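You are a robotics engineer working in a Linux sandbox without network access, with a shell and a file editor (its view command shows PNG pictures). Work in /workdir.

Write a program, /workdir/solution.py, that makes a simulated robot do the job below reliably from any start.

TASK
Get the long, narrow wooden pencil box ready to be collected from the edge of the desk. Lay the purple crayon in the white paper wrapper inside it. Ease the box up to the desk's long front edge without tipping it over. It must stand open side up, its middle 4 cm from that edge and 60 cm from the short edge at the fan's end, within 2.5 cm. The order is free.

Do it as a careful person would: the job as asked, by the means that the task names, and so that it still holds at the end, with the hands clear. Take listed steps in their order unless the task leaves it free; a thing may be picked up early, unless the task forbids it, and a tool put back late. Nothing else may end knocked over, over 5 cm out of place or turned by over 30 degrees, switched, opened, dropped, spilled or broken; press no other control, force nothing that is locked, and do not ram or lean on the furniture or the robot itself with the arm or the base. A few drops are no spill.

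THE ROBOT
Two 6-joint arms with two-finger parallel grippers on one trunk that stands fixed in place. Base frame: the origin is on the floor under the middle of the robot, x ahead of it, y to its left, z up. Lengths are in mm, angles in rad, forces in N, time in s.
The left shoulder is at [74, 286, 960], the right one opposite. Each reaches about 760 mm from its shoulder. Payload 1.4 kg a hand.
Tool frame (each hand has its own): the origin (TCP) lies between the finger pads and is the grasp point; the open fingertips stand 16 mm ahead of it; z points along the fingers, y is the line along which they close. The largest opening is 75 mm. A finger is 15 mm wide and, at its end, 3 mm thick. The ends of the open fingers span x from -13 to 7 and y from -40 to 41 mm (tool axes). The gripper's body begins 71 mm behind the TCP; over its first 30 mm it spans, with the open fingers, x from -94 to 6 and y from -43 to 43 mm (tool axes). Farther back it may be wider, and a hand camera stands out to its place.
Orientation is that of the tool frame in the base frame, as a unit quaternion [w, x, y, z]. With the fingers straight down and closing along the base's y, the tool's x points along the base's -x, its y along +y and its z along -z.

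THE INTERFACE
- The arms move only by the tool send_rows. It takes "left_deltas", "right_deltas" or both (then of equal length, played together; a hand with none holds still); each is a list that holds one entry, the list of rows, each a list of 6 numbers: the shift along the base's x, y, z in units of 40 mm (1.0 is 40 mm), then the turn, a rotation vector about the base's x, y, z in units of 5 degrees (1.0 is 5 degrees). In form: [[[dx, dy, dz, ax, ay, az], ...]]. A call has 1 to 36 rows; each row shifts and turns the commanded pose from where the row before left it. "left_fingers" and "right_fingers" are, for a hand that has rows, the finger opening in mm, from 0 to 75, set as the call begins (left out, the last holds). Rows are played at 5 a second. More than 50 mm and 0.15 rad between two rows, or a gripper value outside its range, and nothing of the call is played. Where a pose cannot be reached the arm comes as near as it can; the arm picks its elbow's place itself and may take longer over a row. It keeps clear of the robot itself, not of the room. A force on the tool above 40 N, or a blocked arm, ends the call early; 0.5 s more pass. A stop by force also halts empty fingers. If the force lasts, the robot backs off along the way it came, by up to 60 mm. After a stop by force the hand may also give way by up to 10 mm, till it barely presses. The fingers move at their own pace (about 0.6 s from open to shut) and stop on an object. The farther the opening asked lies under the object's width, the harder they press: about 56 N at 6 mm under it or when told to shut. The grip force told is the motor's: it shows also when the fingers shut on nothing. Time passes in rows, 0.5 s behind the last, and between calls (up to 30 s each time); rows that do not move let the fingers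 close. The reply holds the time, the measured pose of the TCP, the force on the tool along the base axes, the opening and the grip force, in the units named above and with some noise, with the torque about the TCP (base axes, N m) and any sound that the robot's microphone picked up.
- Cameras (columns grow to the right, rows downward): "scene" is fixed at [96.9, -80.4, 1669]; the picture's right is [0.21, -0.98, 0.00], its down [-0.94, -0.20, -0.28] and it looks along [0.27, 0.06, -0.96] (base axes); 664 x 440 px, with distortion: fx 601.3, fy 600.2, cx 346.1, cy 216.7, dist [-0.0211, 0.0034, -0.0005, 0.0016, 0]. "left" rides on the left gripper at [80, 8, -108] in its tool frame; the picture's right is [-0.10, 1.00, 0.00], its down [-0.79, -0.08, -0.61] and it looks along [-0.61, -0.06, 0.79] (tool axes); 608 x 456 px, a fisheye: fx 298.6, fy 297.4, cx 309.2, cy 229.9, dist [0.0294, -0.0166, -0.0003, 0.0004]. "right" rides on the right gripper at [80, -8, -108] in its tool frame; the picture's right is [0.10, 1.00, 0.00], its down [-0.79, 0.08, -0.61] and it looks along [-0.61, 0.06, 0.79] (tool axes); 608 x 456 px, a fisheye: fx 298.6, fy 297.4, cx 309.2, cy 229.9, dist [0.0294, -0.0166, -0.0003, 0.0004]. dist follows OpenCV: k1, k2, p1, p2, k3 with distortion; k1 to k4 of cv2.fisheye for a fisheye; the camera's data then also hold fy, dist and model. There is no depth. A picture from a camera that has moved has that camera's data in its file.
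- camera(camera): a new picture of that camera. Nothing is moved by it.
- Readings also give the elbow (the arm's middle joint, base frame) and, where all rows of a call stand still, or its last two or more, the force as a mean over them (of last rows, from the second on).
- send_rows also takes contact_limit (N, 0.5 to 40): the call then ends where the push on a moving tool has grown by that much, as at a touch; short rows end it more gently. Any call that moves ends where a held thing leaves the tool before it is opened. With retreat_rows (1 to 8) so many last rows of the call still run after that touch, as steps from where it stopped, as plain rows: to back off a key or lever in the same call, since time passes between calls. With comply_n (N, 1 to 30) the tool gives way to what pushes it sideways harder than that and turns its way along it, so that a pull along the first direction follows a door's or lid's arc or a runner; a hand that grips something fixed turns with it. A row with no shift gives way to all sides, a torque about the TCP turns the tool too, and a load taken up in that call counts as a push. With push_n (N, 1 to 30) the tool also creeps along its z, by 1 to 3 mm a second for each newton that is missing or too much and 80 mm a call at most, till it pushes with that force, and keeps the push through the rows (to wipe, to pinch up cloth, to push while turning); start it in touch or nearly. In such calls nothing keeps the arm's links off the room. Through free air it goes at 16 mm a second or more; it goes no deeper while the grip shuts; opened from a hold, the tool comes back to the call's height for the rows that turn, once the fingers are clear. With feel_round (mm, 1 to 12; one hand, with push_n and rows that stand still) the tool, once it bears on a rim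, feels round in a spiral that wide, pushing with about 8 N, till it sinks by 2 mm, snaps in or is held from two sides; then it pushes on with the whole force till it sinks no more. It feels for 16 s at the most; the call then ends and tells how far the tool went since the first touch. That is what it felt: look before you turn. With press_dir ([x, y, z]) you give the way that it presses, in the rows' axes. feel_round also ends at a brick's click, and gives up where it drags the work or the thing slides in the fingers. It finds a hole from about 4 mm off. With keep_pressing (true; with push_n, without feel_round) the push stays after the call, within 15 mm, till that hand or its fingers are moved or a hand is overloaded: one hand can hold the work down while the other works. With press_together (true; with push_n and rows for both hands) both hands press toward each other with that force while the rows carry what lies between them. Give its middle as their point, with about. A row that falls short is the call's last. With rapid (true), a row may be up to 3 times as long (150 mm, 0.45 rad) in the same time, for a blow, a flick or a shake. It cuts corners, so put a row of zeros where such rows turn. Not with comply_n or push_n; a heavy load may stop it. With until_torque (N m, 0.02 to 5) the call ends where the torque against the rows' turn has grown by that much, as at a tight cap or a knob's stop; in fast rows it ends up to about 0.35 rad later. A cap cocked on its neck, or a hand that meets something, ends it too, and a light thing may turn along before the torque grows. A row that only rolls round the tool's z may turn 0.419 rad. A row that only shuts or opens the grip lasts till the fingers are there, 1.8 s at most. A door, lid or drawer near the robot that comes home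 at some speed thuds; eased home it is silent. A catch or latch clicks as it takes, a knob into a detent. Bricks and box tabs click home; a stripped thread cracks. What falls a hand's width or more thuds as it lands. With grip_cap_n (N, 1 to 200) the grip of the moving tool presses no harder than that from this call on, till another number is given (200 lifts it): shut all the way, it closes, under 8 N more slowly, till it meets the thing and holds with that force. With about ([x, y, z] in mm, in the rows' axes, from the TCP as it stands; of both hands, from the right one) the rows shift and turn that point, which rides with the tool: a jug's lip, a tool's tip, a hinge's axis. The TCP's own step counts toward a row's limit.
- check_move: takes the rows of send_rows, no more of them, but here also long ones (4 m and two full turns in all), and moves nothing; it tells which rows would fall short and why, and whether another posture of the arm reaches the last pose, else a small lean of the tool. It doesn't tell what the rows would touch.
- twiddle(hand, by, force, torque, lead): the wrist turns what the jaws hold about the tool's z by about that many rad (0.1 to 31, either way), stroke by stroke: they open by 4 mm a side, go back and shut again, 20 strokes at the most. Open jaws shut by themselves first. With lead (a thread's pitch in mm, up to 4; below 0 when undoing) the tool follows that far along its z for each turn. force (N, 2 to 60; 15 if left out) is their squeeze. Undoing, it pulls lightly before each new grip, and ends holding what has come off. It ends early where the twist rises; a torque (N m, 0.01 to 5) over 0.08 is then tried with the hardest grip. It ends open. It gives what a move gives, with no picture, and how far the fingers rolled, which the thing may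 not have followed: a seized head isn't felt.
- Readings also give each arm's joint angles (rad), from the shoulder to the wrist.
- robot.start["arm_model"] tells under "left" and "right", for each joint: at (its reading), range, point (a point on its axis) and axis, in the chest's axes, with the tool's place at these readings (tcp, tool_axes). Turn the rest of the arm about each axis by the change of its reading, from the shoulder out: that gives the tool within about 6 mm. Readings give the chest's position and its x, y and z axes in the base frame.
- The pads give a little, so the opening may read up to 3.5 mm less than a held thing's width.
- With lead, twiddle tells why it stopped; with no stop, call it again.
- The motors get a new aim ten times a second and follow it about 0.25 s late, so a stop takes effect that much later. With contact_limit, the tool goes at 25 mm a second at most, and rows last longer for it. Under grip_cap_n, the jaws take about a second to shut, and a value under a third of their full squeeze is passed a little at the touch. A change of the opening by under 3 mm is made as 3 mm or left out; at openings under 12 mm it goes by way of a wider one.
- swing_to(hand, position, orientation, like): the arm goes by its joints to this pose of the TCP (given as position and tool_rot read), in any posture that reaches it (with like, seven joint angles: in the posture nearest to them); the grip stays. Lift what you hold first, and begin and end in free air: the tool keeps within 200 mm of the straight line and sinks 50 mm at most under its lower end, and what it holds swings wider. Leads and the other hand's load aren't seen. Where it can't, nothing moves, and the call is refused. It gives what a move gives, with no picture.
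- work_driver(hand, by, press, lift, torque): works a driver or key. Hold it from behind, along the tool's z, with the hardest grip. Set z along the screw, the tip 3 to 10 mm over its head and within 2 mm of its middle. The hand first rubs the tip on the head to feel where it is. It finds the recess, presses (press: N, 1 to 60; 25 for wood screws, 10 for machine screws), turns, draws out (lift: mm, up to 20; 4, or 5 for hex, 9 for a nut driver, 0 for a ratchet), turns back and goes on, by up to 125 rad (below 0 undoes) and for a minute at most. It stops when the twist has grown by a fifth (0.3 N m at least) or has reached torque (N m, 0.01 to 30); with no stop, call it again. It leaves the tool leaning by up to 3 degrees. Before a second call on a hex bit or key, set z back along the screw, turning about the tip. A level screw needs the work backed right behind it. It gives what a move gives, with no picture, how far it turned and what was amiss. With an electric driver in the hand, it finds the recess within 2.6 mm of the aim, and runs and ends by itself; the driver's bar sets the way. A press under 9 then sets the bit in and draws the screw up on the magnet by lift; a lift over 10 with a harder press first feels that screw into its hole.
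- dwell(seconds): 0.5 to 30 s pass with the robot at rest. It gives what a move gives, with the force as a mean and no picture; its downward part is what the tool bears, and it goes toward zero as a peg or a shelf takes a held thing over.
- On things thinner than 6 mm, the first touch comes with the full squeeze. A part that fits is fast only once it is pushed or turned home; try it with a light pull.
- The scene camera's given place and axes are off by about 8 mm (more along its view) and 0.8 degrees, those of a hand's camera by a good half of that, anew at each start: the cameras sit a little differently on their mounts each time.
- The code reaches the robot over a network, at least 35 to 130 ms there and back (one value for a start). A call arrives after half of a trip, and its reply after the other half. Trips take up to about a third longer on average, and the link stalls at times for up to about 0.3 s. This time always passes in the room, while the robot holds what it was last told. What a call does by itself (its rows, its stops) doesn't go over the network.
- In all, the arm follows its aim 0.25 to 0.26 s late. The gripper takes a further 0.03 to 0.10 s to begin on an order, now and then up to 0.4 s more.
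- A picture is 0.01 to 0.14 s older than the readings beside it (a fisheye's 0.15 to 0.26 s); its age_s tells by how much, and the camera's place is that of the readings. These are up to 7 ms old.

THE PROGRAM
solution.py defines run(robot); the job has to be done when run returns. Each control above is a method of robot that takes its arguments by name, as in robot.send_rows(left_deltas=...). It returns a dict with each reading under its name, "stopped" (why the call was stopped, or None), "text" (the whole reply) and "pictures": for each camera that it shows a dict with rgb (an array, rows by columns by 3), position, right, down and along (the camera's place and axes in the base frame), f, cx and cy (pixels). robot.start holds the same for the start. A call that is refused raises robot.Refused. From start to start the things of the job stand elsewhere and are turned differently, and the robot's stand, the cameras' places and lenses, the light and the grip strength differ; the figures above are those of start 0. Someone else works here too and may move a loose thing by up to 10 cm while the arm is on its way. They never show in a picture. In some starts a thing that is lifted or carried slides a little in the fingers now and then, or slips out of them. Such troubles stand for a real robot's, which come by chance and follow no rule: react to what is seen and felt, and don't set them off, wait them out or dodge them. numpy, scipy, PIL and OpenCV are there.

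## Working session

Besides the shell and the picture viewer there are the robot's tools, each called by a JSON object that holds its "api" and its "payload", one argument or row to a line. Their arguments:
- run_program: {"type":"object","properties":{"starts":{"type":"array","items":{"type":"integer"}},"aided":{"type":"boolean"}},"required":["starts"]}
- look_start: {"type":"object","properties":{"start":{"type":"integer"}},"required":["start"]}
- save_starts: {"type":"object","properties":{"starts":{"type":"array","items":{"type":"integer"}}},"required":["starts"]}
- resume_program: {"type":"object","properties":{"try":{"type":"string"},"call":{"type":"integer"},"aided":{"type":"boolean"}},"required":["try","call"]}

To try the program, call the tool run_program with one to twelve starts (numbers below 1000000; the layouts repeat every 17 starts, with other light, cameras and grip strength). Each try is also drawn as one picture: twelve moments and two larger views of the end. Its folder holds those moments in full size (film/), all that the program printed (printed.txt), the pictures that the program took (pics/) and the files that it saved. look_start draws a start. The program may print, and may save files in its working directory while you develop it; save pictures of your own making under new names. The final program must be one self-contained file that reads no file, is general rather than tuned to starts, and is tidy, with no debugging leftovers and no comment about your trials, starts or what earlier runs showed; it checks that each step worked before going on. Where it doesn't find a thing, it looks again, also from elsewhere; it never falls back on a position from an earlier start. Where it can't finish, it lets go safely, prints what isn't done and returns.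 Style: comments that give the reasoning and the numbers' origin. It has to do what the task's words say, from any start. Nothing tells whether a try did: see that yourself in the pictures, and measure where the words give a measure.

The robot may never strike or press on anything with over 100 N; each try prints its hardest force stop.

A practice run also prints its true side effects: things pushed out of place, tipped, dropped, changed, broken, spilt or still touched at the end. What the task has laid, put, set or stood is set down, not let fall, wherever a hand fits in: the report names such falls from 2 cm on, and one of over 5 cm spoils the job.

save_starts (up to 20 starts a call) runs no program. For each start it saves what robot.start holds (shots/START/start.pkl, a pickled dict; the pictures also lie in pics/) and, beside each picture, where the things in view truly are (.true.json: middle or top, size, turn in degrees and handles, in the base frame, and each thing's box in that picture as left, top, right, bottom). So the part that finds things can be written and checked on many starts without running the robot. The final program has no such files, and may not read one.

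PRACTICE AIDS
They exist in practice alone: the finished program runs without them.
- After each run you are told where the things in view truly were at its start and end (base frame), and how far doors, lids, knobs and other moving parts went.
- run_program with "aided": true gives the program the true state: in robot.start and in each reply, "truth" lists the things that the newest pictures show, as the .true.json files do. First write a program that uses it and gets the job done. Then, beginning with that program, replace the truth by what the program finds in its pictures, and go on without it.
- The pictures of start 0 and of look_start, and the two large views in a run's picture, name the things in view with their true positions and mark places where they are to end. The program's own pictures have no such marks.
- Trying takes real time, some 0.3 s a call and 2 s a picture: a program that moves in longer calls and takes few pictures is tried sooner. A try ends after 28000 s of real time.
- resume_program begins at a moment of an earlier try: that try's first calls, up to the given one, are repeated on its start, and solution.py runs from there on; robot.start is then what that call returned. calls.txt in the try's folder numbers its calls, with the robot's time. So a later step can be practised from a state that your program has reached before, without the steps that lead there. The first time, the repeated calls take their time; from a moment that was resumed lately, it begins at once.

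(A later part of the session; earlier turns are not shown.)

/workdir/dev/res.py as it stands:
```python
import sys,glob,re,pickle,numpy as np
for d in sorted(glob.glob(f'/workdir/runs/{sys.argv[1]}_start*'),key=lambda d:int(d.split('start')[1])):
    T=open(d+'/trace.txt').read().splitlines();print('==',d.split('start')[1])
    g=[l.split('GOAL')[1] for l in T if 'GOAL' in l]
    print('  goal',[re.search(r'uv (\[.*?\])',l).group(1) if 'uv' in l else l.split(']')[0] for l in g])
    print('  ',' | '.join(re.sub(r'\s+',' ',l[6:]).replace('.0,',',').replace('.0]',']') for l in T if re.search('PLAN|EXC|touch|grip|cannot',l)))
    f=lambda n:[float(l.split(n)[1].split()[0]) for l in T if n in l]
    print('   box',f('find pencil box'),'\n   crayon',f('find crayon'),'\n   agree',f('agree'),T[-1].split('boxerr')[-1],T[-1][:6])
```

```bash
cd /workdir/dev; rm -f force.py; cat ../solution.py; awk '/PLAN slide/{p++} p==1{print}' ../runs/015_start39/trace.txt | cut -c1-170 | grep -v -E "mount|reg doubt" | head -60
```

```text
exec(open('/workdir/dev/wrap.py').read())
 39.1 PLAN slide left [180.0, 10.0, 0.0] [0 0]
 39.1       l t130 n18 aim [362.4, 38.8, 95.0] [-47.4, 10.0, 0.0] err [0.8, 0.3, 3.9] [-0.4, 0.0, 0.2] F[-3.2, 3.3, 0.5] o74.9 
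 39.1   pic 12 left
 40.5   look shift [1.0, 9.1, -3.7] turn [1.2, 2.8, 2.8] h 95.2
 40.8    find pencil box 0.71 [363.4, 38.7] 132.6 vs truth [2.4, -4.3] 0.6
 40.8       l t133 n2 aim [363.5, 43.7, 69.1] [-45.8, 8.7, -0.7] err [1.3, -0.8, 3.1] [-0.3, 0.1, 0.1] F[1.4, -0.2, 0.9] o74.9 
 40.8       l t134 n2 aim [362.9, 39.2, 43.0] [-47.4, 10.0, 0.0] err [0.1, -1.5, -0.2] [-0.1, 0.2, 0.2] F[0.4, 0.0, 1.2] o74.9 
 40.8   pic 13 left
 41.9   look shift [1.3, 11.4, -4.4] turn [1.4, 3.1, 2.8] h 42.1
 42.1    find pencil box 0.71 [362.4, 39.8] 133.1 vs truth [1.4, -3.2] 1.1
 42.2       l t136 n2 aim [363.2, 39.9, 35.7] [-47.2, 9.7, -0.2] err [-0.4, 0.5, -1.3] [0.1, -0.1, -0.2] F[1.0, -1.7, 1.1] o74.9 
 42.2       l t137 n2 aim [363.2, 39.8, 29.3] [-47.1, 9.7, -0.2] err [0.8, -0.2, 1.3] [0.1, 0.0, -0.3] F[0.6, -0.3, 3.2] o74.9 
 42.2       l t138 n3 aim [363.1, 39.6, 22.8] [-47.0, 9.8, -0.1] err [0.1, -0.2, -0.3] [-0.3, -0.4, -0.3] F[-2.6, 2.6, 3.0] o74.9 
 42.2       l t140 n2 aim [363.0, 39.4, 16.4] [-46.9, 9.9, -0.1] err [-0.6, 0.7, -1.7] [0.1, 0.1, -0.3] F[-0.5, 0.6, 2.5] o74.9 
 42.2       l t140 n2 aim [362.9, 39.2, 10.0] [-46.9, 10.0, 0.0] err [0.1, 0.5, 0.5] [0.3, 0.1, 0.4] F[-2.6, 3.0, 1.8] o74.9 
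 42.2       l t144 n6 still h 9.5 F[-0.5, 1.3, 0.4] o59.8 
 42.2   grip o 59.8 h 9.5
 42.2       l t144 n2 aim [355.7, 21.7, 9.5] [-46.5, 10.0, 0.1] err [0.5, 1.7, 0.4] [0.0, -0.0, -0.2] F[-2.9, 3.7, 1.7] o59.8 
 42.2       l t146 n3 aim [348.2, 4.2, 9.5] [-46.3, 10.0, 0.1] err [0.1, 0.4, 1.2] [-0.0, -0.1, -0.0] F[-1.8, 5.1, 2.1] o59.8 
 42.2       l t147 n2 aim [340.6, -13.3, 9.5] [-46.2, 10.0, 0.1] err [0.9, 0.9, 1.5] [0.1, -0.3, -0.1] F[-5.5, 8.1, 2.8] o59.8 
 42.2       l t148 n3 aim [333.0, -30.8, 9.5] [-46.1, 10.0, 0.1] err [1.9, -0.1, 2.1] [0.1, 0.1, 0.1] F[-3.1, 7.4, 2.4] o59.8 
 42.2       l t149 n2 aim [325.4, -48.3, 9.5] [-45.9, 10.0, 0.0] err [-1.2, -1.0, 2.7] [-0.1, 0.0, 0.3] F[-0.9, 3.3, 3.5] o59.8 
 42.2       l t150 n2 aim [317.8, -65.8, 9.5] [-45.8, 10.0, 0.0] err [1.7, 2.0, 3.0] [-0.1, -0.1, 0.2] F[-4.3, 10.0, 5.7] o59.8 
 42.2       l t151 n3 aim [310.2, -83.3, 9.5] [-45.7, 10.0, 0.0] err [2.3, -0.7, 3.6] [0.0, -0.2, -0.3] F[-2.3, 8.3, 6.0] o59.8 
 42.2       l t152 n1 aim [310.2, -83.3, 9.5] [-45.7, 10.0, 0.0] err [2.0, -1.1, 3.5] [0.1, -0.3, -0.2] F[2.5, 1.3, 8.0] o59.8 
 42.2       l t153 n1 aim [310.2, -83.3, 9.5] [-45.7, 10.0, 0.0] err [2.0, -1.4, 2.5] [-0.1, -0.5, -0.1] F[1.4, 2.5, 8.8] o59.8 
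 42.2       l t154 n1 aim [310.2, -83.3, 9.5] [-45.7, 10.0, 0.0] err [1.9, -1.5, 2.0] [-0.1, -0.6, 0.1] F[1.4, 0.9, 10.1] o59.8 
 42.2       l t156 n7 still h 12.1 F[3.2, 0.5, 7.7] o59.8 
 42.2   touch h 12.1 F[3.2, 0.5, 7.7]
 42.2       l t158 n6 still h 7.0 F[0.7, 2.6, 5.7] o74.5 
 42.2       l t159 n2 aim [307.7, -84.3, 13.0] [-45.9, 10.2, -0.0] err [-0.7, 0.3, -5.6] [0.0, 0.1, -0.1] F[-0.3, 3.9, 3.4] o74.9 
 42.2       l t160 n4 aim [308.6, -84.4, 19.0] [-45.9, 10.2, 0.0] err [-6.0, 2.9, -9.5] [0.7, 1.2, 0.4] F[-2.0, 3.1, -0.8] o74.9 
 42.2       l t162 n5 aim [309.5, -84.5, 25.0] [-45.8, 10.3, 0.1] err [-2.5, 0.7, -5.6] [0.5, 1.1, 0.6] F[5.0, -7.8, -1.7] o74.9 
 42.2       l t163 n4 aim [310.4, -84.6, 31.0] [-45.7, 10.4, 0.2] err [-2.1, -0.7, -2.8] [-0.0, 0.3, -0.0] F[1.6, -0.8, -2.0] o74.9 
 42.2       l t164 n3 aim [311.3, -84.7, 37.0] [-45.7, 10.4, 0.3] err [-0.0, -0.0, -0.4] [0.3, -0.1, -0.0] F[-0.4, 0.3, -1.8] o74.9 
 42.2       l t166 n4 aim [312.2, -84.8, 95.0] [-45.6, 10.5, 0.3] err [1.2, -1.7, 2.6] [-0.2, -0.3, -0.1] F[2.8, -4.2, -0.5] o74.9 
 42.2       l t171 n22 aim [250.0, 480.0, 225.0] [-0.0, -0.0, 0.0] err [0.6, -0.7, 7.4] [0.2, -1.1, 0.2] F[-3.4, -3.1, -2.2] o74.9 
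 42.2   pic 14 scene
 42.8    find pencil box 0.86 [319.5, -77.1] 133.1 vs truth [2.5, -4.1] 0.1
 45.6    find crayon 0.81 [284.4, -70.1] 134.0 vs truth [4.4, -5.1] 0.0
 45.6 STOCK lift -20.620312499999997 ['the box is not at its place by the edge'] boxerr [11.7, -2.1]
```

{"api": "run_program", "payload": {
  "starts": [7,8,11,13,14,15,16],
  "aided": true
}}

```text
start 7: the program ran to its end; ended at 161 s after 94 calls; force stops 0; side effects: none; picture: runs/016_start7/film.png
truly, at the start (base frame, mm): crayon middle [312.0, 194.0, 764.0], turned 90.0 degrees; pencil box top [420.0, 45.0, 764.0], turned 135.0 degrees; pencil box middle [420.0, 45.0, 775.0], turned 135.0 degrees; walnut desk top [318.0, 417.0, 760.0], turned 45.0 degrees; felt board eraser middle [364.0, 279.0, 776.0], turned 53.0 degrees; winding key middle [409.0, 338.0, 796.0], turned to -0.0 degrees (shut 0.0, open 1440.0); music box lid middle [459.0, 388.0, 850.0], turned to -0.0 degrees (shut 0.0, open 100.0); notepad middle [283.0, 368.0, 764.0], turned -43.0 degrees; music box middle [460.0, 389.0, 797.0], turned 45.0 degrees; coin middle [347.0, 474.0, 761.0], turned 45.0 degrees; coin middle [393.0, 484.0, 761.0], turned 75.0 degrees; reading record card middle [180.0, 470.0, 760.0], turned -45.0 degrees; tumbler middle [622.0, 311.0, 806.0], turned -45.0 degrees; coin middle [424.0, 523.0, 761.0], turned 105.0 degrees; ink pad middle [321.0, 576.0, 767.0], turned 45.0 degrees; water jug middle [658.0, 474.0, 865.0], turned 45.0 degrees
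truly, at the end (base frame, mm): crayon middle [280.0, -62.0, 768.0], turned 133.0 degrees; pencil box top [312.0, -74.0, 764.0], turned 133.0 degrees; pencil box middle [312.0, -74.0, 775.0], turned 133.0 degrees; notepad middle [283.0, 368.0, 764.0], turned -43.0 degrees; music box lid middle [459.0, 388.0, 850.0], turned to -0.0 degrees (shut 0.0, open 100.0); winding key middle [409.0, 338.0, 796.0], turned to -0.0 degrees (shut 0.0, open 1440.0); music box middle [460.0, 389.0, 797.0], turned 45.0 degrees; felt board eraser middle [364.0, 279.0, 776.0], turned 53.0 degrees; money box middle [502.0, 629.0, 800.0], turned 45.0 degrees; water jug middle [658.0, 474.0, 865.0], turned 45.0 degrees
truly, parts that move: winding key turns from 0 (shut) to 1440 (open) degrees: -0 at the start, -0 to -0 on the way, -0 at the end; music box lid turns from 0 (shut) to 100 (open) degrees: -0 at the start, -0 to -0 on the way, -0 at the end; ink pad lid turns from 0 (shut) to 180 (open) degrees: 180 at the start, 180 to 180 on the way, 180 at the end; money box lid turns from 0 (shut) to 110 (open) degrees: -0 at the start, -0 to -0 on the way, -0 at the end
Done: the crayon lies in the box, and the box stands at its place by the edge.

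start 8: the program ran to its end; ended at 167 s after 94 calls; force stops 0; side effects: none; picture: runs/016_start8/film.png
truly, at the start (base frame, mm): crayon middle [314.0, 226.0, 764.0], turned 160.0 degrees; pencil box top [419.0, -55.0, 764.0], turned 135.0 degrees; pencil box middle [419.0, -55.0, 775.0], turned 135.0 degrees; walnut desk top [389.0, 346.0, 760.0], turned 45.0 degrees; rubber stamp middle [276.0, 530.0, 799.0], turned -33.0 degrees; reading record card middle [251.0, 399.0, 760.0], turned -45.0 degrees; ink pad middle [392.0, 505.0, 767.0], turned 45.0 degrees; coloured pencil middle [153.0, 527.0, 763.0], turned -135.0 degrees; coin middle [417.0, 403.0, 761.0], turned 45.0 degrees; dial middle [248.0, 658.0, 808.0], turned to 0.0 degrees (shut 0.0, open 355.0); notepad middle [354.0, 297.0, 764.0], turned -43.0 degrees; coloured pencil middle [139.0, 577.0, 763.0], turned -127.0 degrees; ink pad lid middle [445.0, 558.0, 772.0], turned to 180.0 degrees (shut 0.0, open 180.0); coin middle [463.0, 414.0, 761.0], turned 75.0 degrees; reading timer middle [248.0, 658.0, 777.0], turned -45.0 degrees; music box lid middle [530.0, 318.0, 850.0], turned to -0.0 degrees (shut 0.0, open 100.0)
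truly, at the end (base frame, mm): crayon middle [343.0, -138.0, 768.0], turned 135.0 degrees; pencil box top [375.0, -148.0, 764.0], turned 135.0 degrees; pencil box middle [375.0, -148.0, 775.0], turned 135.0 degrees; walnut desk top [389.0, 346.0, 760.0], turned 45.0 degrees; rubber stamp middle [276.0, 530.0, 799.0], turned -33.0 degrees; reading record card middle [251.0, 399.0, 760.0], turned -45.0 degrees; coloured pencil middle [153.0, 527.0, 763.0], turned -135.0 degrees; ink pad middle [392.0, 505.0, 767.0], turned 45.0 degrees; coin middle [417.0, 403.0, 761.0], turned 45.0 degrees; notepad middle [354.0, 297.0, 764.0], turned -43.0 degrees; ink pad lid middle [445.0, 558.0, 772.0], turned to 180.0 degrees (shut 0.0, open 180.0); coloured pencil middle [100.0, 595.0, 763.0], turned -138.0 degrees; coin middle [463.0, 414.0, 761.0], turned 75.0 degrees; coin middle [495.0, 452.0, 761.0], turned 105.0 degrees; music box lid middle [530.0, 318.0, 850.0], turned to -0.0 degrees (shut 0.0, open 100.0); sponge middle [347.0, 728.0, 776.0]
truly, parts that move: dial turns from 0 (shut) to 355 (open) degrees: 0 at the start, 0 to 0 on the way, 0 at the end; ink pad lid turns from 0 (shut) to 180 (open) degrees: 180 at the start, 180 to 180 on the way, 180 at the end; music box lid turns from 0 (shut) to 100 (open) degrees: -0 at the start, -0 to -0 on the way, -0 at the end; winding key turns from 0 (shut) to 1440 (open) degrees: -0 at the start, -0 to -0 on the way, -0 at the end; money box lid turns from 0 (shut) to 110 (open) degrees: -0 at the start, -0 to -0 on the way, -0 at the end
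While measuring: the front edge does not show
Done: the crayon lies in the box, and the box stands at its place by the edge.

start 11: the program ran to its end; ended at 226 s after 125 calls; force stops 0; side effects: none; picture: runs/016_start11/film.png
truly, at the start (base frame, mm): crayon middle [313.0, 71.0, 764.0], turned -103.0 degrees; pencil box top [460.0, 20.0, 764.0], turned 135.0 degrees; pencil box middle [460.0, 20.0, 775.0], turned 135.0 degrees; walnut desk top [424.0, 382.0, 760.0], turned 45.0 degrees; felt board eraser middle [470.0, 244.0, 776.0], turned 53.0 degrees; notepad middle [389.0, 332.0, 764.0], turned -43.0 degrees; winding key middle [515.0, 303.0, 796.0], turned to -0.0 degrees (shut 0.0, open 1440.0); music box lid middle [565.0, 353.0, 850.0], turned to -0.0 degrees (shut 0.0, open 100.0); reading record card middle [286.0, 435.0, 760.0], turned -45.0 degrees; music box middle [566.0, 353.0, 797.0], turned 45.0 degrees; coin middle [453.0, 438.0, 761.0], turned 45.0 degrees; coin middle [499.0, 449.0, 761.0], turned 75.0 degrees
truly, at the end (base frame, mm): crayon middle [426.0, -157.0, 768.0], turned -46.0 degrees; pencil box top [410.0, -113.0, 764.0], turned 134.0 degrees; pencil box middle [410.0, -113.0, 775.0], turned 134.0 degrees; walnut desk top [424.0, 382.0, 760.0], turned 45.0 degrees; reading record card middle [286.0, 435.0, 760.0], turned -45.0 degrees; ink pad middle [427.0, 540.0, 767.0], turned 45.0 degrees; notepad middle [389.0, 332.0, 764.0], turned -43.0 degrees; coin middle [453.0, 438.0, 761.0], turned 45.0 degrees; coin middle [499.0, 449.0, 761.0], turned 75.0 degrees; ink pad lid middle [481.0, 594.0, 772.0], turned to 180.0 degrees (shut 0.0, open 180.0); music box lid middle [565.0,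 353.0, 850.0], turned to -0.0 degrees (shut 0.0, open 100.0); winding key middle [515.0, 303.0, 796.0], turned to -0.0 degrees (shut 0.0, open 1440.0); felt board eraser middle [470.0, 244.0, 776.0], turned 53.0 degrees; music box middle [566.0, 353.0, 797.0], turned 45.0 degrees; money box lid middle [605.0, 590.0, 843.0], turned to -0.0 degrees (shut 0.0, open 110.0); coloured pencil middle [516.0, 730.0, 828.0], turned 134.0 degrees
truly, parts that move: winding key turns from 0 (shut) to 1440 (open) degrees: -0 at the start, -0 to -0 on the way, -0 at the end; music box lid turns from 0 (shut) to 100 (open) degrees: -0 at the start, -0 to -0 on the way, -0 at the end; dial turns from 0 (shut) to 355 (open) degrees: 0 at the start, 0 to 0 on the way, 0 at the end; ink pad lid turns from 0 (shut) to 180 (open) degrees: 180 at the start, 180 to 180 on the way, 180 at the end; money box lid turns from 0 (shut) to 110 (open) degrees: -0 at the start, -0 to -0 on the way, -0 at the end
Done: the crayon lies in the box, and the box stands at its place by the edge.

start 13: the program ran to its end; ended at 157 s after 90 calls; force stops 0; side effects: none; picture: runs/016_start13/film.png
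truly, at the start (base frame, mm): crayon middle [484.0, 78.0, 764.0], turned -50.0 degrees; pencil box top [429.0, -79.0, 764.0], turned 135.0 degrees; pencil box middle [429.0, -79.0, 775.0], turned 135.0 degrees; walnut desk top [389.0, 346.0, 760.0], turned 45.0 degrees; rubber stamp middle [276.0, 530.0, 799.0], turned -33.0 degrees; reading record card middle [251.0, 399.0, 760.0], turned -45.0 degrees; ink pad middle [392.0, 505.0, 767.0], turned 45.0 degrees; coin middle [417.0, 403.0, 761.0], turned 45.0 degrees; notepad middle [354.0, 297.0, 764.0], turned -43.0 degrees; coloured pencil middle [153.0, 527.0, 763.0], turned -135.0 degrees; dial middle [248.0, 658.0, 808.0], turned to 0.0 degrees (shut 0.0, open 355.0); coin middle [463.0, 414.0, 761.0], turned 75.0 degrees; ink pad lid middle [445.0, 558.0, 772.0], turned to 180.0 degrees (shut 0.0, open 180.0); coloured pencil middle [139.0, 577.0, 763.0], turned -127.0 degrees; reading timer middle [248.0, 658.0, 777.0], turned -45.0 degrees; music box lid middle [530.0, 318.0, 850.0], turned to -0.0 degrees (shut 0.0, open 100.0)
truly, at the end (base frame, mm): crayon middle [380.0, -176.0, 768.0], turned -46.0 degrees; pencil box top [372.0, -146.0, 764.0], turned 134.0 degrees; pencil box middle [372.0, -146.0, 775.0], turned 134.0 degrees; walnut desk top [389.0, 346.0, 760.0], turned 45.0 degrees; rubber stamp middle [276.0, 530.0, 799.0], turned -33.0 degrees; reading record card middle [251.0, 399.0, 760.0], turned -45.0 degrees; ink pad middle [392.0, 505.0, 767.0], turned 45.0 degrees; coloured pencil middle [100.0, 595.0, 763.0], turned -138.0 degrees; coin middle [417.0, 403.0, 761.0], turned 45.0 degrees; ink pad lid middle [445.0, 558.0, 772.0], turned to 180.0 degrees (shut 0.0, open 180.0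); notepad middle [354.0, 297.0, 764.0], turned -43.0 degrees; coin middle [463.0, 414.0, 761.0], turned 75.0 degrees; coin middle [495.0, 452.0, 761.0], turned 105.0 degrees; coloured pencil middle [481.0, 694.0, 828.0], turned 134.0 degrees; music box lid middle [530.0, 318.0, 850.0], turned to -0.0 degrees (shut 0.0, open 100.0); money box lid middle [569.0, 555.0, 843.0], turned to -0.0 degrees (shut 0.0, open 110.0)
truly, parts that move: dial turns from 0 (shut) to 355 (open) degrees: 0 at the start, 0 to 0 on the way, 0 at the end; ink pad lid turns from 0 (shut) to 180 (open) degrees: 180 at the start, 180 to 180 on the way, 180 at the end; music box lid turns from 0 (shut) to 100 (open) degrees: -0 at the start, -0 to -0 on the way, -0 at the end; winding key turns from 0 (shut) to 1440 (open) degrees: -0 at the start, -0 to -0 on the way, -0 at the end; money box lid turns from 0 (shut) to 110 (open) degrees: -0 at the start, -0 to -0 on the way, -0 at the end
Done: the crayon lies in the box, and the box stands at its place by the edge.

start 14: the program ran to its end; ended at 319 s after 160 calls; force stops 0; side effects: none; picture: runs/016_start14/film.png
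truly, at the start (base frame, mm): crayon middle [361.0, 136.0, 764.0], turned 137.0 degrees; pencil box top [389.0, -40.0, 764.0], turned 135.0 degrees; pencil box middle [389.0, -40.0, 775.0], turned 135.0 degrees; walnut desk top [354.0, 382.0, 760.0], turned 45.0 degrees; felt board eraser middle [400.0, 244.0, 776.0], turned 53.0 degrees; winding key middle [444.0, 303.0, 796.0], turned to -0.0 degrees (shut 0.0, open 1440.0); notepad middle [318.0, 332.0, 764.0], turned -43.0 degrees; music box lid middle [495.0, 353.0, 850.0], turned to -0.0 degrees (shut 0.0, open 100.0); music box middle [495.0, 353.0, 797.0], turned 45.0 degrees; coin middle [382.0, 438.0, 761.0], turned 45.0 degrees; reading record card middle [216.0, 435.0, 760.0], turned -45.0 degrees; coin middle [428.0, 449.0, 761.0], turned 75.0 degrees; tumbler middle [658.0, 276.0, 806.0], turned -45.0 degrees
truly, at the end (base frame, mm): crayon middle [298.0, -95.0, 768.0], turned 133.0 degrees; pencil box top [335.0, -109.0, 764.0], turned 134.0 degrees; pencil box middle [335.0, -109.0, 775.0], turned 134.0 degrees; walnut desk top [354.0, 382.0, 760.0], turned 45.0 degrees; reading record card middle [216.0, 435.0, 760.0], turned -45.0 degrees; ink pad middle [356.0, 540.0, 767.0], turned 45.0 degrees; coin middle [382.0, 438.0, 761.0], turned 45.0 degrees; notepad middle [318.0, 332.0, 764.0], turned -43.0 degrees; coin middle [428.0, 449.0, 761.0], turned 75.0 degrees; music box lid middle [495.0, 353.0, 850.0], turned to -0.0 degrees (shut 0.0, open 100.0); ink pad lid middle [410.0, 594.0, 772.0], turned to 180.0 degrees (shut 0.0, open 180.0); coin middle [460.0, 488.0, 761.0], turned 105.0 degrees; winding key middle [444.0, 303.0, 796.0], turned to -0.0 degrees (shut 0.0, open 1440.0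); music box middle [495.0, 353.0, 797.0], turned 45.0 degrees; money box lid middle [534.0, 590.0, 843.0], turned to -0.0 degrees (shut 0.0, open 110.0); felt board eraser middle [411.0, 250.0, 776.0], turned 49.0 degrees
truly, parts that move: winding key turns from 0 (shut) to 1440 (open) degrees: -0 at the start, -0 to -0 on the way, -0 at the end; music box lid turns from 0 (shut) to 100 (open) degrees: -0 at the start, -0 to -0 on the way, -0 at the end; ink pad lid turns from 0 (shut) to 180 (open) degrees: 180 at the start, 180 to 180 on the way, 180 at the end; money box lid turns from 0 (shut) to 110 (open) degrees: -0 at the start, -0 to -0 on the way, -0 at the end; dial turns from 0 (shut) to 355 (open) degrees: 0 at the start, 0 to 0 on the way, 0 at the end
Setback: a thing is no longer where it was
Setback: the fingers came down on something beside the crayon
Setback: the fingers came down on something beside the crayon
Setback: the fingers came down on something beside the crayon
Setback: the fingers came down on something beside the crayon
Done: the crayon lies in the box, and the box stands at its place by the edge.

start 15: the program ran to its end; ended at 185 s after 92 calls; force stops 0; side effects: none; picture: runs/016_start15/film.png
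truly, at the start (base frame, mm): crayon middle [488.0, 100.0, 764.0], turned -50.0 degrees; pencil box top [411.0, -72.0, 764.0], turned 135.0 degrees; pencil box middle [411.0, -72.0, 775.0], turned 135.0 degrees; walnut desk top [389.0, 346.0, 760.0], turned 45.0 degrees; rubber stamp middle [276.0, 530.0, 799.0], turned -33.0 degrees; reading record card middle [251.0, 399.0, 760.0], turned -45.0 degrees; ink pad middle [392.0, 505.0, 767.0], turned 45.0 degrees; coin middle [417.0, 403.0, 761.0], turned 45.0 degrees; coloured pencil middle [153.0, 527.0, 763.0], turned -135.0 degrees; notepad middle [354.0, 297.0, 764.0], turned -43.0 degrees; dial middle [248.0, 658.0, 808.0], turned to 0.0 degrees (shut 0.0, open 355.0); coin middle [463.0, 414.0, 761.0], turned 75.0 degrees; ink pad lid middle [445.0, 558.0, 772.0], turned to 180.0 degrees (shut 0.0, open 180.0); coloured pencil middle [139.0, 577.0, 763.0], turned -127.0 degrees; reading timer middle [248.0, 658.0, 777.0], turned -45.0 degrees; coin middle [495.0, 452.0, 761.0], turned 105.0 degrees
truly, at the end (base frame, mm): crayon middle [368.0, -113.0, 768.0], turned -45.0 degrees; pencil box top [371.0, -147.0, 764.0], turned 135.0 degrees; pencil box middle [371.0, -147.0, 775.0], turned 135.0 degrees; walnut desk top [389.0, 346.0, 760.0], turned 45.0 degrees; reading record card middle [251.0, 399.0, 760.0], turned -45.0 degrees; ink pad middle [392.0, 505.0, 767.0], turned 45.0 degrees; coin middle [417.0, 403.0, 761.0], turned 45.0 degrees; ink pad lid middle [445.0, 558.0, 772.0], turned to 180.0 degrees (shut 0.0, open 180.0); notepad middle [354.0, 297.0, 764.0], turned -43.0 degrees; coin middle [463.0, 414.0, 761.0], turned 75.0 degrees; music box lid middle [530.0, 318.0, 850.0], turned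 to -0.0 degrees (shut 0.0, open 100.0); coloured pencil middle [481.0, 694.0, 828.0], turned 134.0 degrees; money box lid middle [569.0, 555.0, 843.0], turned to -0.0 degrees (shut 0.0, open 110.0); coloured pencil middle [487.0, 701.0, 828.0], turned 135.0 degrees; winding key middle [480.0, 267.0, 796.0], turned to -0.0 degrees (shut 0.0, open 1440.0); coloured pencil middle [494.0, 707.0, 828.0], turned 135.0 degrees
truly, parts that move: dial turns from 0 (shut) to 355 (open) degrees: 0 at the start, 0 to 0 on the way, 0 at the end; ink pad lid turns from 0 (shut) to 180 (open) degrees: 180 at the start, 180 to 180 on the way, 180 at the end; winding key turns from 0 (shut) to 1440 (open) degrees: -0 at the start, -0 to -0 on the way, -0 at the end; music box lid turns from 0 (shut) to 100 (open) degrees: -0 at the start, -0 to -0 on the way, -0 at the end; money box lid turns from 0 (shut) to 110 (open) degrees: -0 at the start, -0 to -0 on the way, -0 at the end
Done: the crayon lies in the box, and the box stands at its place by the edge.

start 16: the program ran to its end; ended at 217 s after 122 calls; force stops 0; side effects: none; picture: runs/016_start16/film.png
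truly, at the start (base frame, mm): crayon middle [303.0, 39.0, 764.0], turned -74.0 degrees; pencil box top [431.0, 56.0, 764.0], turned 135.0 degrees; pencil box middle [431.0, 56.0, 775.0], turned 135.0 degrees; walnut desk top [354.0, 382.0, 760.0], turned 45.0 degrees; felt board eraser middle [400.0, 244.0, 776.0], turned 53.0 degrees; winding key middle [444.0, 303.0, 796.0], turned to -0.0 degrees (shut 0.0, open 1440.0); notepad middle [318.0, 332.0, 764.0], turned -43.0 degrees; music box lid middle [495.0, 353.0, 850.0], turned to -0.0 degrees (shut 0.0, open 100.0); music box middle [495.0, 353.0, 797.0], turned 45.0 degrees; coin middle [382.0, 438.0, 761.0], turned 45.0 degrees; reading record card middle [216.0, 435.0, 760.0], turned -45.0 degrees; coin middle [428.0, 449.0, 761.0], turned 75.0 degrees; coin middle [460.0, 488.0, 761.0], turned 105.0 degrees; tumbler middle [658.0, 276.0, 806.0], turned -45.0 degrees; ink pad middle [356.0, 540.0, 767.0], turned 45.0 degrees; rubber stamp middle [241.0, 566.0, 799.0], turned -33.0 degrees
truly, at the end (base frame, mm): crayon middle [341.0, -89.0, 768.0], turned -47.0 degrees; pencil box top [342.0, -110.0, 764.0], turned 134.0 degrees; pencil box middle [342.0, -110.0, 775.0], turned 134.0 degrees; walnut desk top [354.0, 382.0, 760.0], turned 45.0 degrees; rubber stamp middle [241.0, 566.0, 799.0], turned -33.0 degrees; reading record card middle [216.0, 435.0, 760.0], turned -45.0 degrees; ink pad middle [356.0, 540.0, 767.0], turned 45.0 degrees; coin middle [382.0, 438.0, 761.0], turned 45.0 degrees; coloured pencil middle [117.0, 563.0, 763.0], turned -135.0 degrees; notepad middle [318.0, 332.0, 764.0], turned -43.0 degrees; coin middle [428.0, 449.0, 761.0], turned 75.0 degrees; ink pad lid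 middle [410.0, 594.0, 772.0], turned to 180.0 degrees (shut 0.0, open 180.0); coloured pencil middle [103.0, 612.0, 763.0], turned -127.0 degrees; music box lid middle [495.0, 353.0, 850.0], turned to -0.0 degrees (shut 0.0, open 100.0); coin middle [460.0, 488.0, 761.0], turned 105.0 degrees; coloured pencil middle [65.0, 630.0, 763.0], turned -138.0 degrees
truly, parts that move: winding key turns from 0 (shut) to 1440 (open) degrees: -0 at the start, -0 to -0 on the way, -0 at the end; music box lid turns from 0 (shut) to 100 (open) degrees: -0 at the start, -0 to -0 on the way, -0 at the end; dial turns from 0 (shut) to 355 (open) degrees: 0 at the start, 0 to 0 on the way, 0 at the end; ink pad lid turns from 0 (shut) to 180 (open) degrees: 180 at the start, 180 to 180 on the way, 180 at the end
Setback: the grip missed
Done: the crayon lies in the box, and the box stands at its place by the edge.
```

```bash
cd /workdir/dev; python3 res.py 016 | cut -c1-600
```

```text
== 7
  goal ['[2.4, -2.2]', '[1.2, -3.8]', '[2.0, 0.1]', '[2.4, -1.7]']
   PLAN crayon left ([180, 10, 0], [0, 0]) [180, 10, 0] [24 0] |  touch h 2.1 F[0.3, 0.4, 5] |  grip o 6.9 h 1.9 |  touch h 7.3 F[-2.2, 2.6, 4.5] | PLAN slide left [180, 10, 0] [0 0] |  grip o 59.8 h 8.8 |  touch h 10.3 F[-1.5, 4.6, 5.9]
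   box [0.83, 0.85, 0.85, 0.51, 0.82, 0.67, 0.67, 0.71] 
   crayon [0.99, 0.99, 0.99, 0.99, 0.98, 0.97] 
   agree [0.41, 0.4, 0.39, 0.41, 0.32, 0.23, 0.44, 0.47, 0.54, 0.43]  [7.2, -1.8]  47.9 
== 8
  goal ['[1.8, 13.3]', '[2.3, -1.9]', '[2.6, -0.3]', '[2.2, -0.3]']
   PLAN crayon left ([180, 10, 0], [0, 0]) [180, 10, 0] [24 0] |  touch h 3.4 F[-0.9, 1.5, 5.4] |  grip o 6.8 h 3.3 |  touch h 6.9 F[0.8, -0.9, 4.4] | PLAN slide right [180, 10, 0] [0 0] |  grip o 59.8 h 11.1 |  touch h 9.9 F[1.1, 2.1, 5.1]
   box [0.87, 0.87, 0.87, 0.53, 0.53, 0.86, 0.68, 0.67, 0.82] 
   crayon [0.95, 0.95, 0.97, 0.96, 0.96, 0.93] 
   agree [0.22, 0.16, 0.27, 0.27, 0.24, 0.46, 0.5, 0.39, 0.45, 0.45, 0.49, 0.41]  [0.1, 1.2]  53.6 
== 11
  goal ['[2.8, -1.9]', '[3.2, -2.5]', '[3.2, 3.2]', '[2.4, -2.2]']
   PLAN crayon left ([0, 10, 0], [0, 0]) [180, 10, 0] [24 0] |  touch h 3.8 F[-0.4, 2.2, 5.5] |  grip o 6.6 h 3.7 |  touch h 6.4 F[-0.8, 1, 4.4] | PLAN slide left [180, 20, 0] [0 0] |  grip o 59.7 h 5.6 |  touch h 7.4 F[2.5, -0.6, 4.9] | PLAN slide right [180, 10, 0] [0 0] |  grip o 59.7 h 9.8 |  touch h 9.4 F[0.9, -0.8, 4]
   box [0.8, 0.81, 0.81, 0.53, 0.82, 0.69, 0.69, 0.81, 0.67, 0.67, 0.82] 
   crayon [0.97, 0.97, 0.97, 0.98, 0.96, 0.33, 0.77, 0.71] 
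   agree [0.4, 0.38, 0.4, 0.31, 0.37, 0.31, 0.36, 0.42, 0.49, 0.37, 0.36, 0.34, 0.32]  [-0.8, -0.4]  66.4 
== 13
  goal ['[2.1, 1.8]', '[2.4, 2.4]', '[3.3, 3.5]', '[2.8, 1.7]']
   PLAN crayon left ([0, 10, 0], [0, 0]) [180, 10, 0] [24 0] |  touch h 2.8 F[-1.1, 1.6, 3.2] |  grip o 6.7 h 2.4 |  touch h 6.5 F[8, -7.3, 4.7] | PLAN slide right [180, 10, 0] [0 0] |  grip o 59.8 h 8.6 |  touch h 6.9 F[1.1, 1.7, 5.4]
   box [0.9, 0.9, 0.9, 0.55, 0.89, 0.71, 0.68, 0.87] 
   crayon [0.99, 0.99, 0.98, 0.98, 0.98, 0.97] 
   agree [0.29, 0.36, 0.41, 0.32, 0.5, 0.39, 0.28, 0.33, 0.54, 0.4]  [-2.6, 3.0]  48.9 
== 14
  goal ['[2.9, 4.8]', '[3.1, 4.5]', '[3.1, 6.4]', '[3.5, 2.9]']
   PLAN crayon left ([180, 10, 0], [0, 0]) [180, 10, 0] [24 0] | EXC Setback('a thing is no longer where it was') | PLAN crayon left ([180, 10, 0], [0, 0]) [180, 10, 0] [24 0] |  touch h 35.8 F[2.1, 0.2, 6.9] | EXC Setback('the fingers came down on something beside the crayon') | PLAN crayon left ([180, 10, 0], [14, 0]) [180, 10, 0] [24 0] |  touch h 35.7 F[2, -1.8, 6.6] | EXC Setback('the fingers came down on something beside the crayon') | PLAN crayon left ([165, 10, 0], [28, 0]) [180, 10, 0] [24 0] |  touch h 34.2 F[-2.7, 0.3, 5.9] | EXC Setback('the fingers came down on something beside th
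   box [0.85, 0.85, 0.85, 0.85, 0.85, 0.85, 0.85, 0.85, 0.48, 0.86, 0.84, 0.67, 0.8] 
   crayon [0.97, 0.97, 0.98, 0.0, 0.98, 0.86, 0.94, 0.98, 0.87, 0.94, 0.98, 0.83, 0.92, 0.98, 0.98, 0.98, 0.98, 0.96, 0.97, 0.91, 0.52, 0.98] 
   agree [0.24, 0.36, 0.36, 0.32, 0.36, 0.3, 0.34, 0.44, 0.33, 0.44, 0.32, 0.37, 0.39, 0.43, 0.33, 0.39, 0.32, 0.34, 0.25, 0.23, 0.39]  [-4.2, 1.7] 102.0 
== 15
  goal ['[-0.2, -0.4]', '[0.0, 2.5]', '[0.3, 4.0]', '[0.2, -0.2]']
   PLAN crayon left ([0, 10, 0], [0, 0]) [180, 10, 0] [24 0] |  touch h 4.1 F[-2.3, -0.2, 4.3] |  grip o 6.7 h 3.9 |  touch h 6.6 F[-1.3, 0.8, 3.8] | PLAN slide right [180, 10, 0] [0 0] |  grip o 59.9 h 7.6 |  touch h 5.8 F[-1.8, -0.2, 5.6]
   box [0.68, 0.82, 0.82, 0.54, 0.8, 0.7, 0.72, 0.73] 
   crayon [0.93, 0.93, 0.96, 0.95, 0.94, 0.26, 0.66] 
   agree [0.25, 0.38, 0.39, 0.29, 0.51, 0.45, 0.36, 0.56, 0.57, 0.51, 0.35]  [-1.5, 1.4]  62.9 
== 16
  goal ['[2.5, 4.7]', '[2.1, 2.3]', '[2.7, 7.8]', '[2.0, 1.8]']
   PLAN crayon left ([0, 10, 0], [0, 0]) [180, 10, 0] [24 0] |  touch h 3.8 F[0.4, -0.3, 4.4] | EXC Setback('the grip missed') | PLAN crayon left ([0, 10, 0], [0, 0]) [180, 10, 0] [24 0] |  touch h 1.8 F[0.6, -0.1, 4] |  grip o 6.8 h 1.8 |  touch h 6.2 F[-0.8, 1.9, 3.2] | PLAN slide left [180, 10, 0] [0 0] |  grip o 59.8 h 5.1 |  touch h 7.3 F[-2.2, 4.1, 4.7]
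   box [0.88, 0.88, 0.88, 0.88, 0.5, 0.86, 0.66, 0.64, 0.87] 
   crayon [0.97, 0.98, 0.99, 0.98, 0.96, 0.99, 0.99, 0.99, 0.91, 0.7] 
   agree [0.24, 0.32, 0.32, 0.29, 0.31, 0.27, 0.28, 0.23, 0.2, 0.25, 0.4, 0.5, 0.41]  [3.0, -4.3]  61.8 
```

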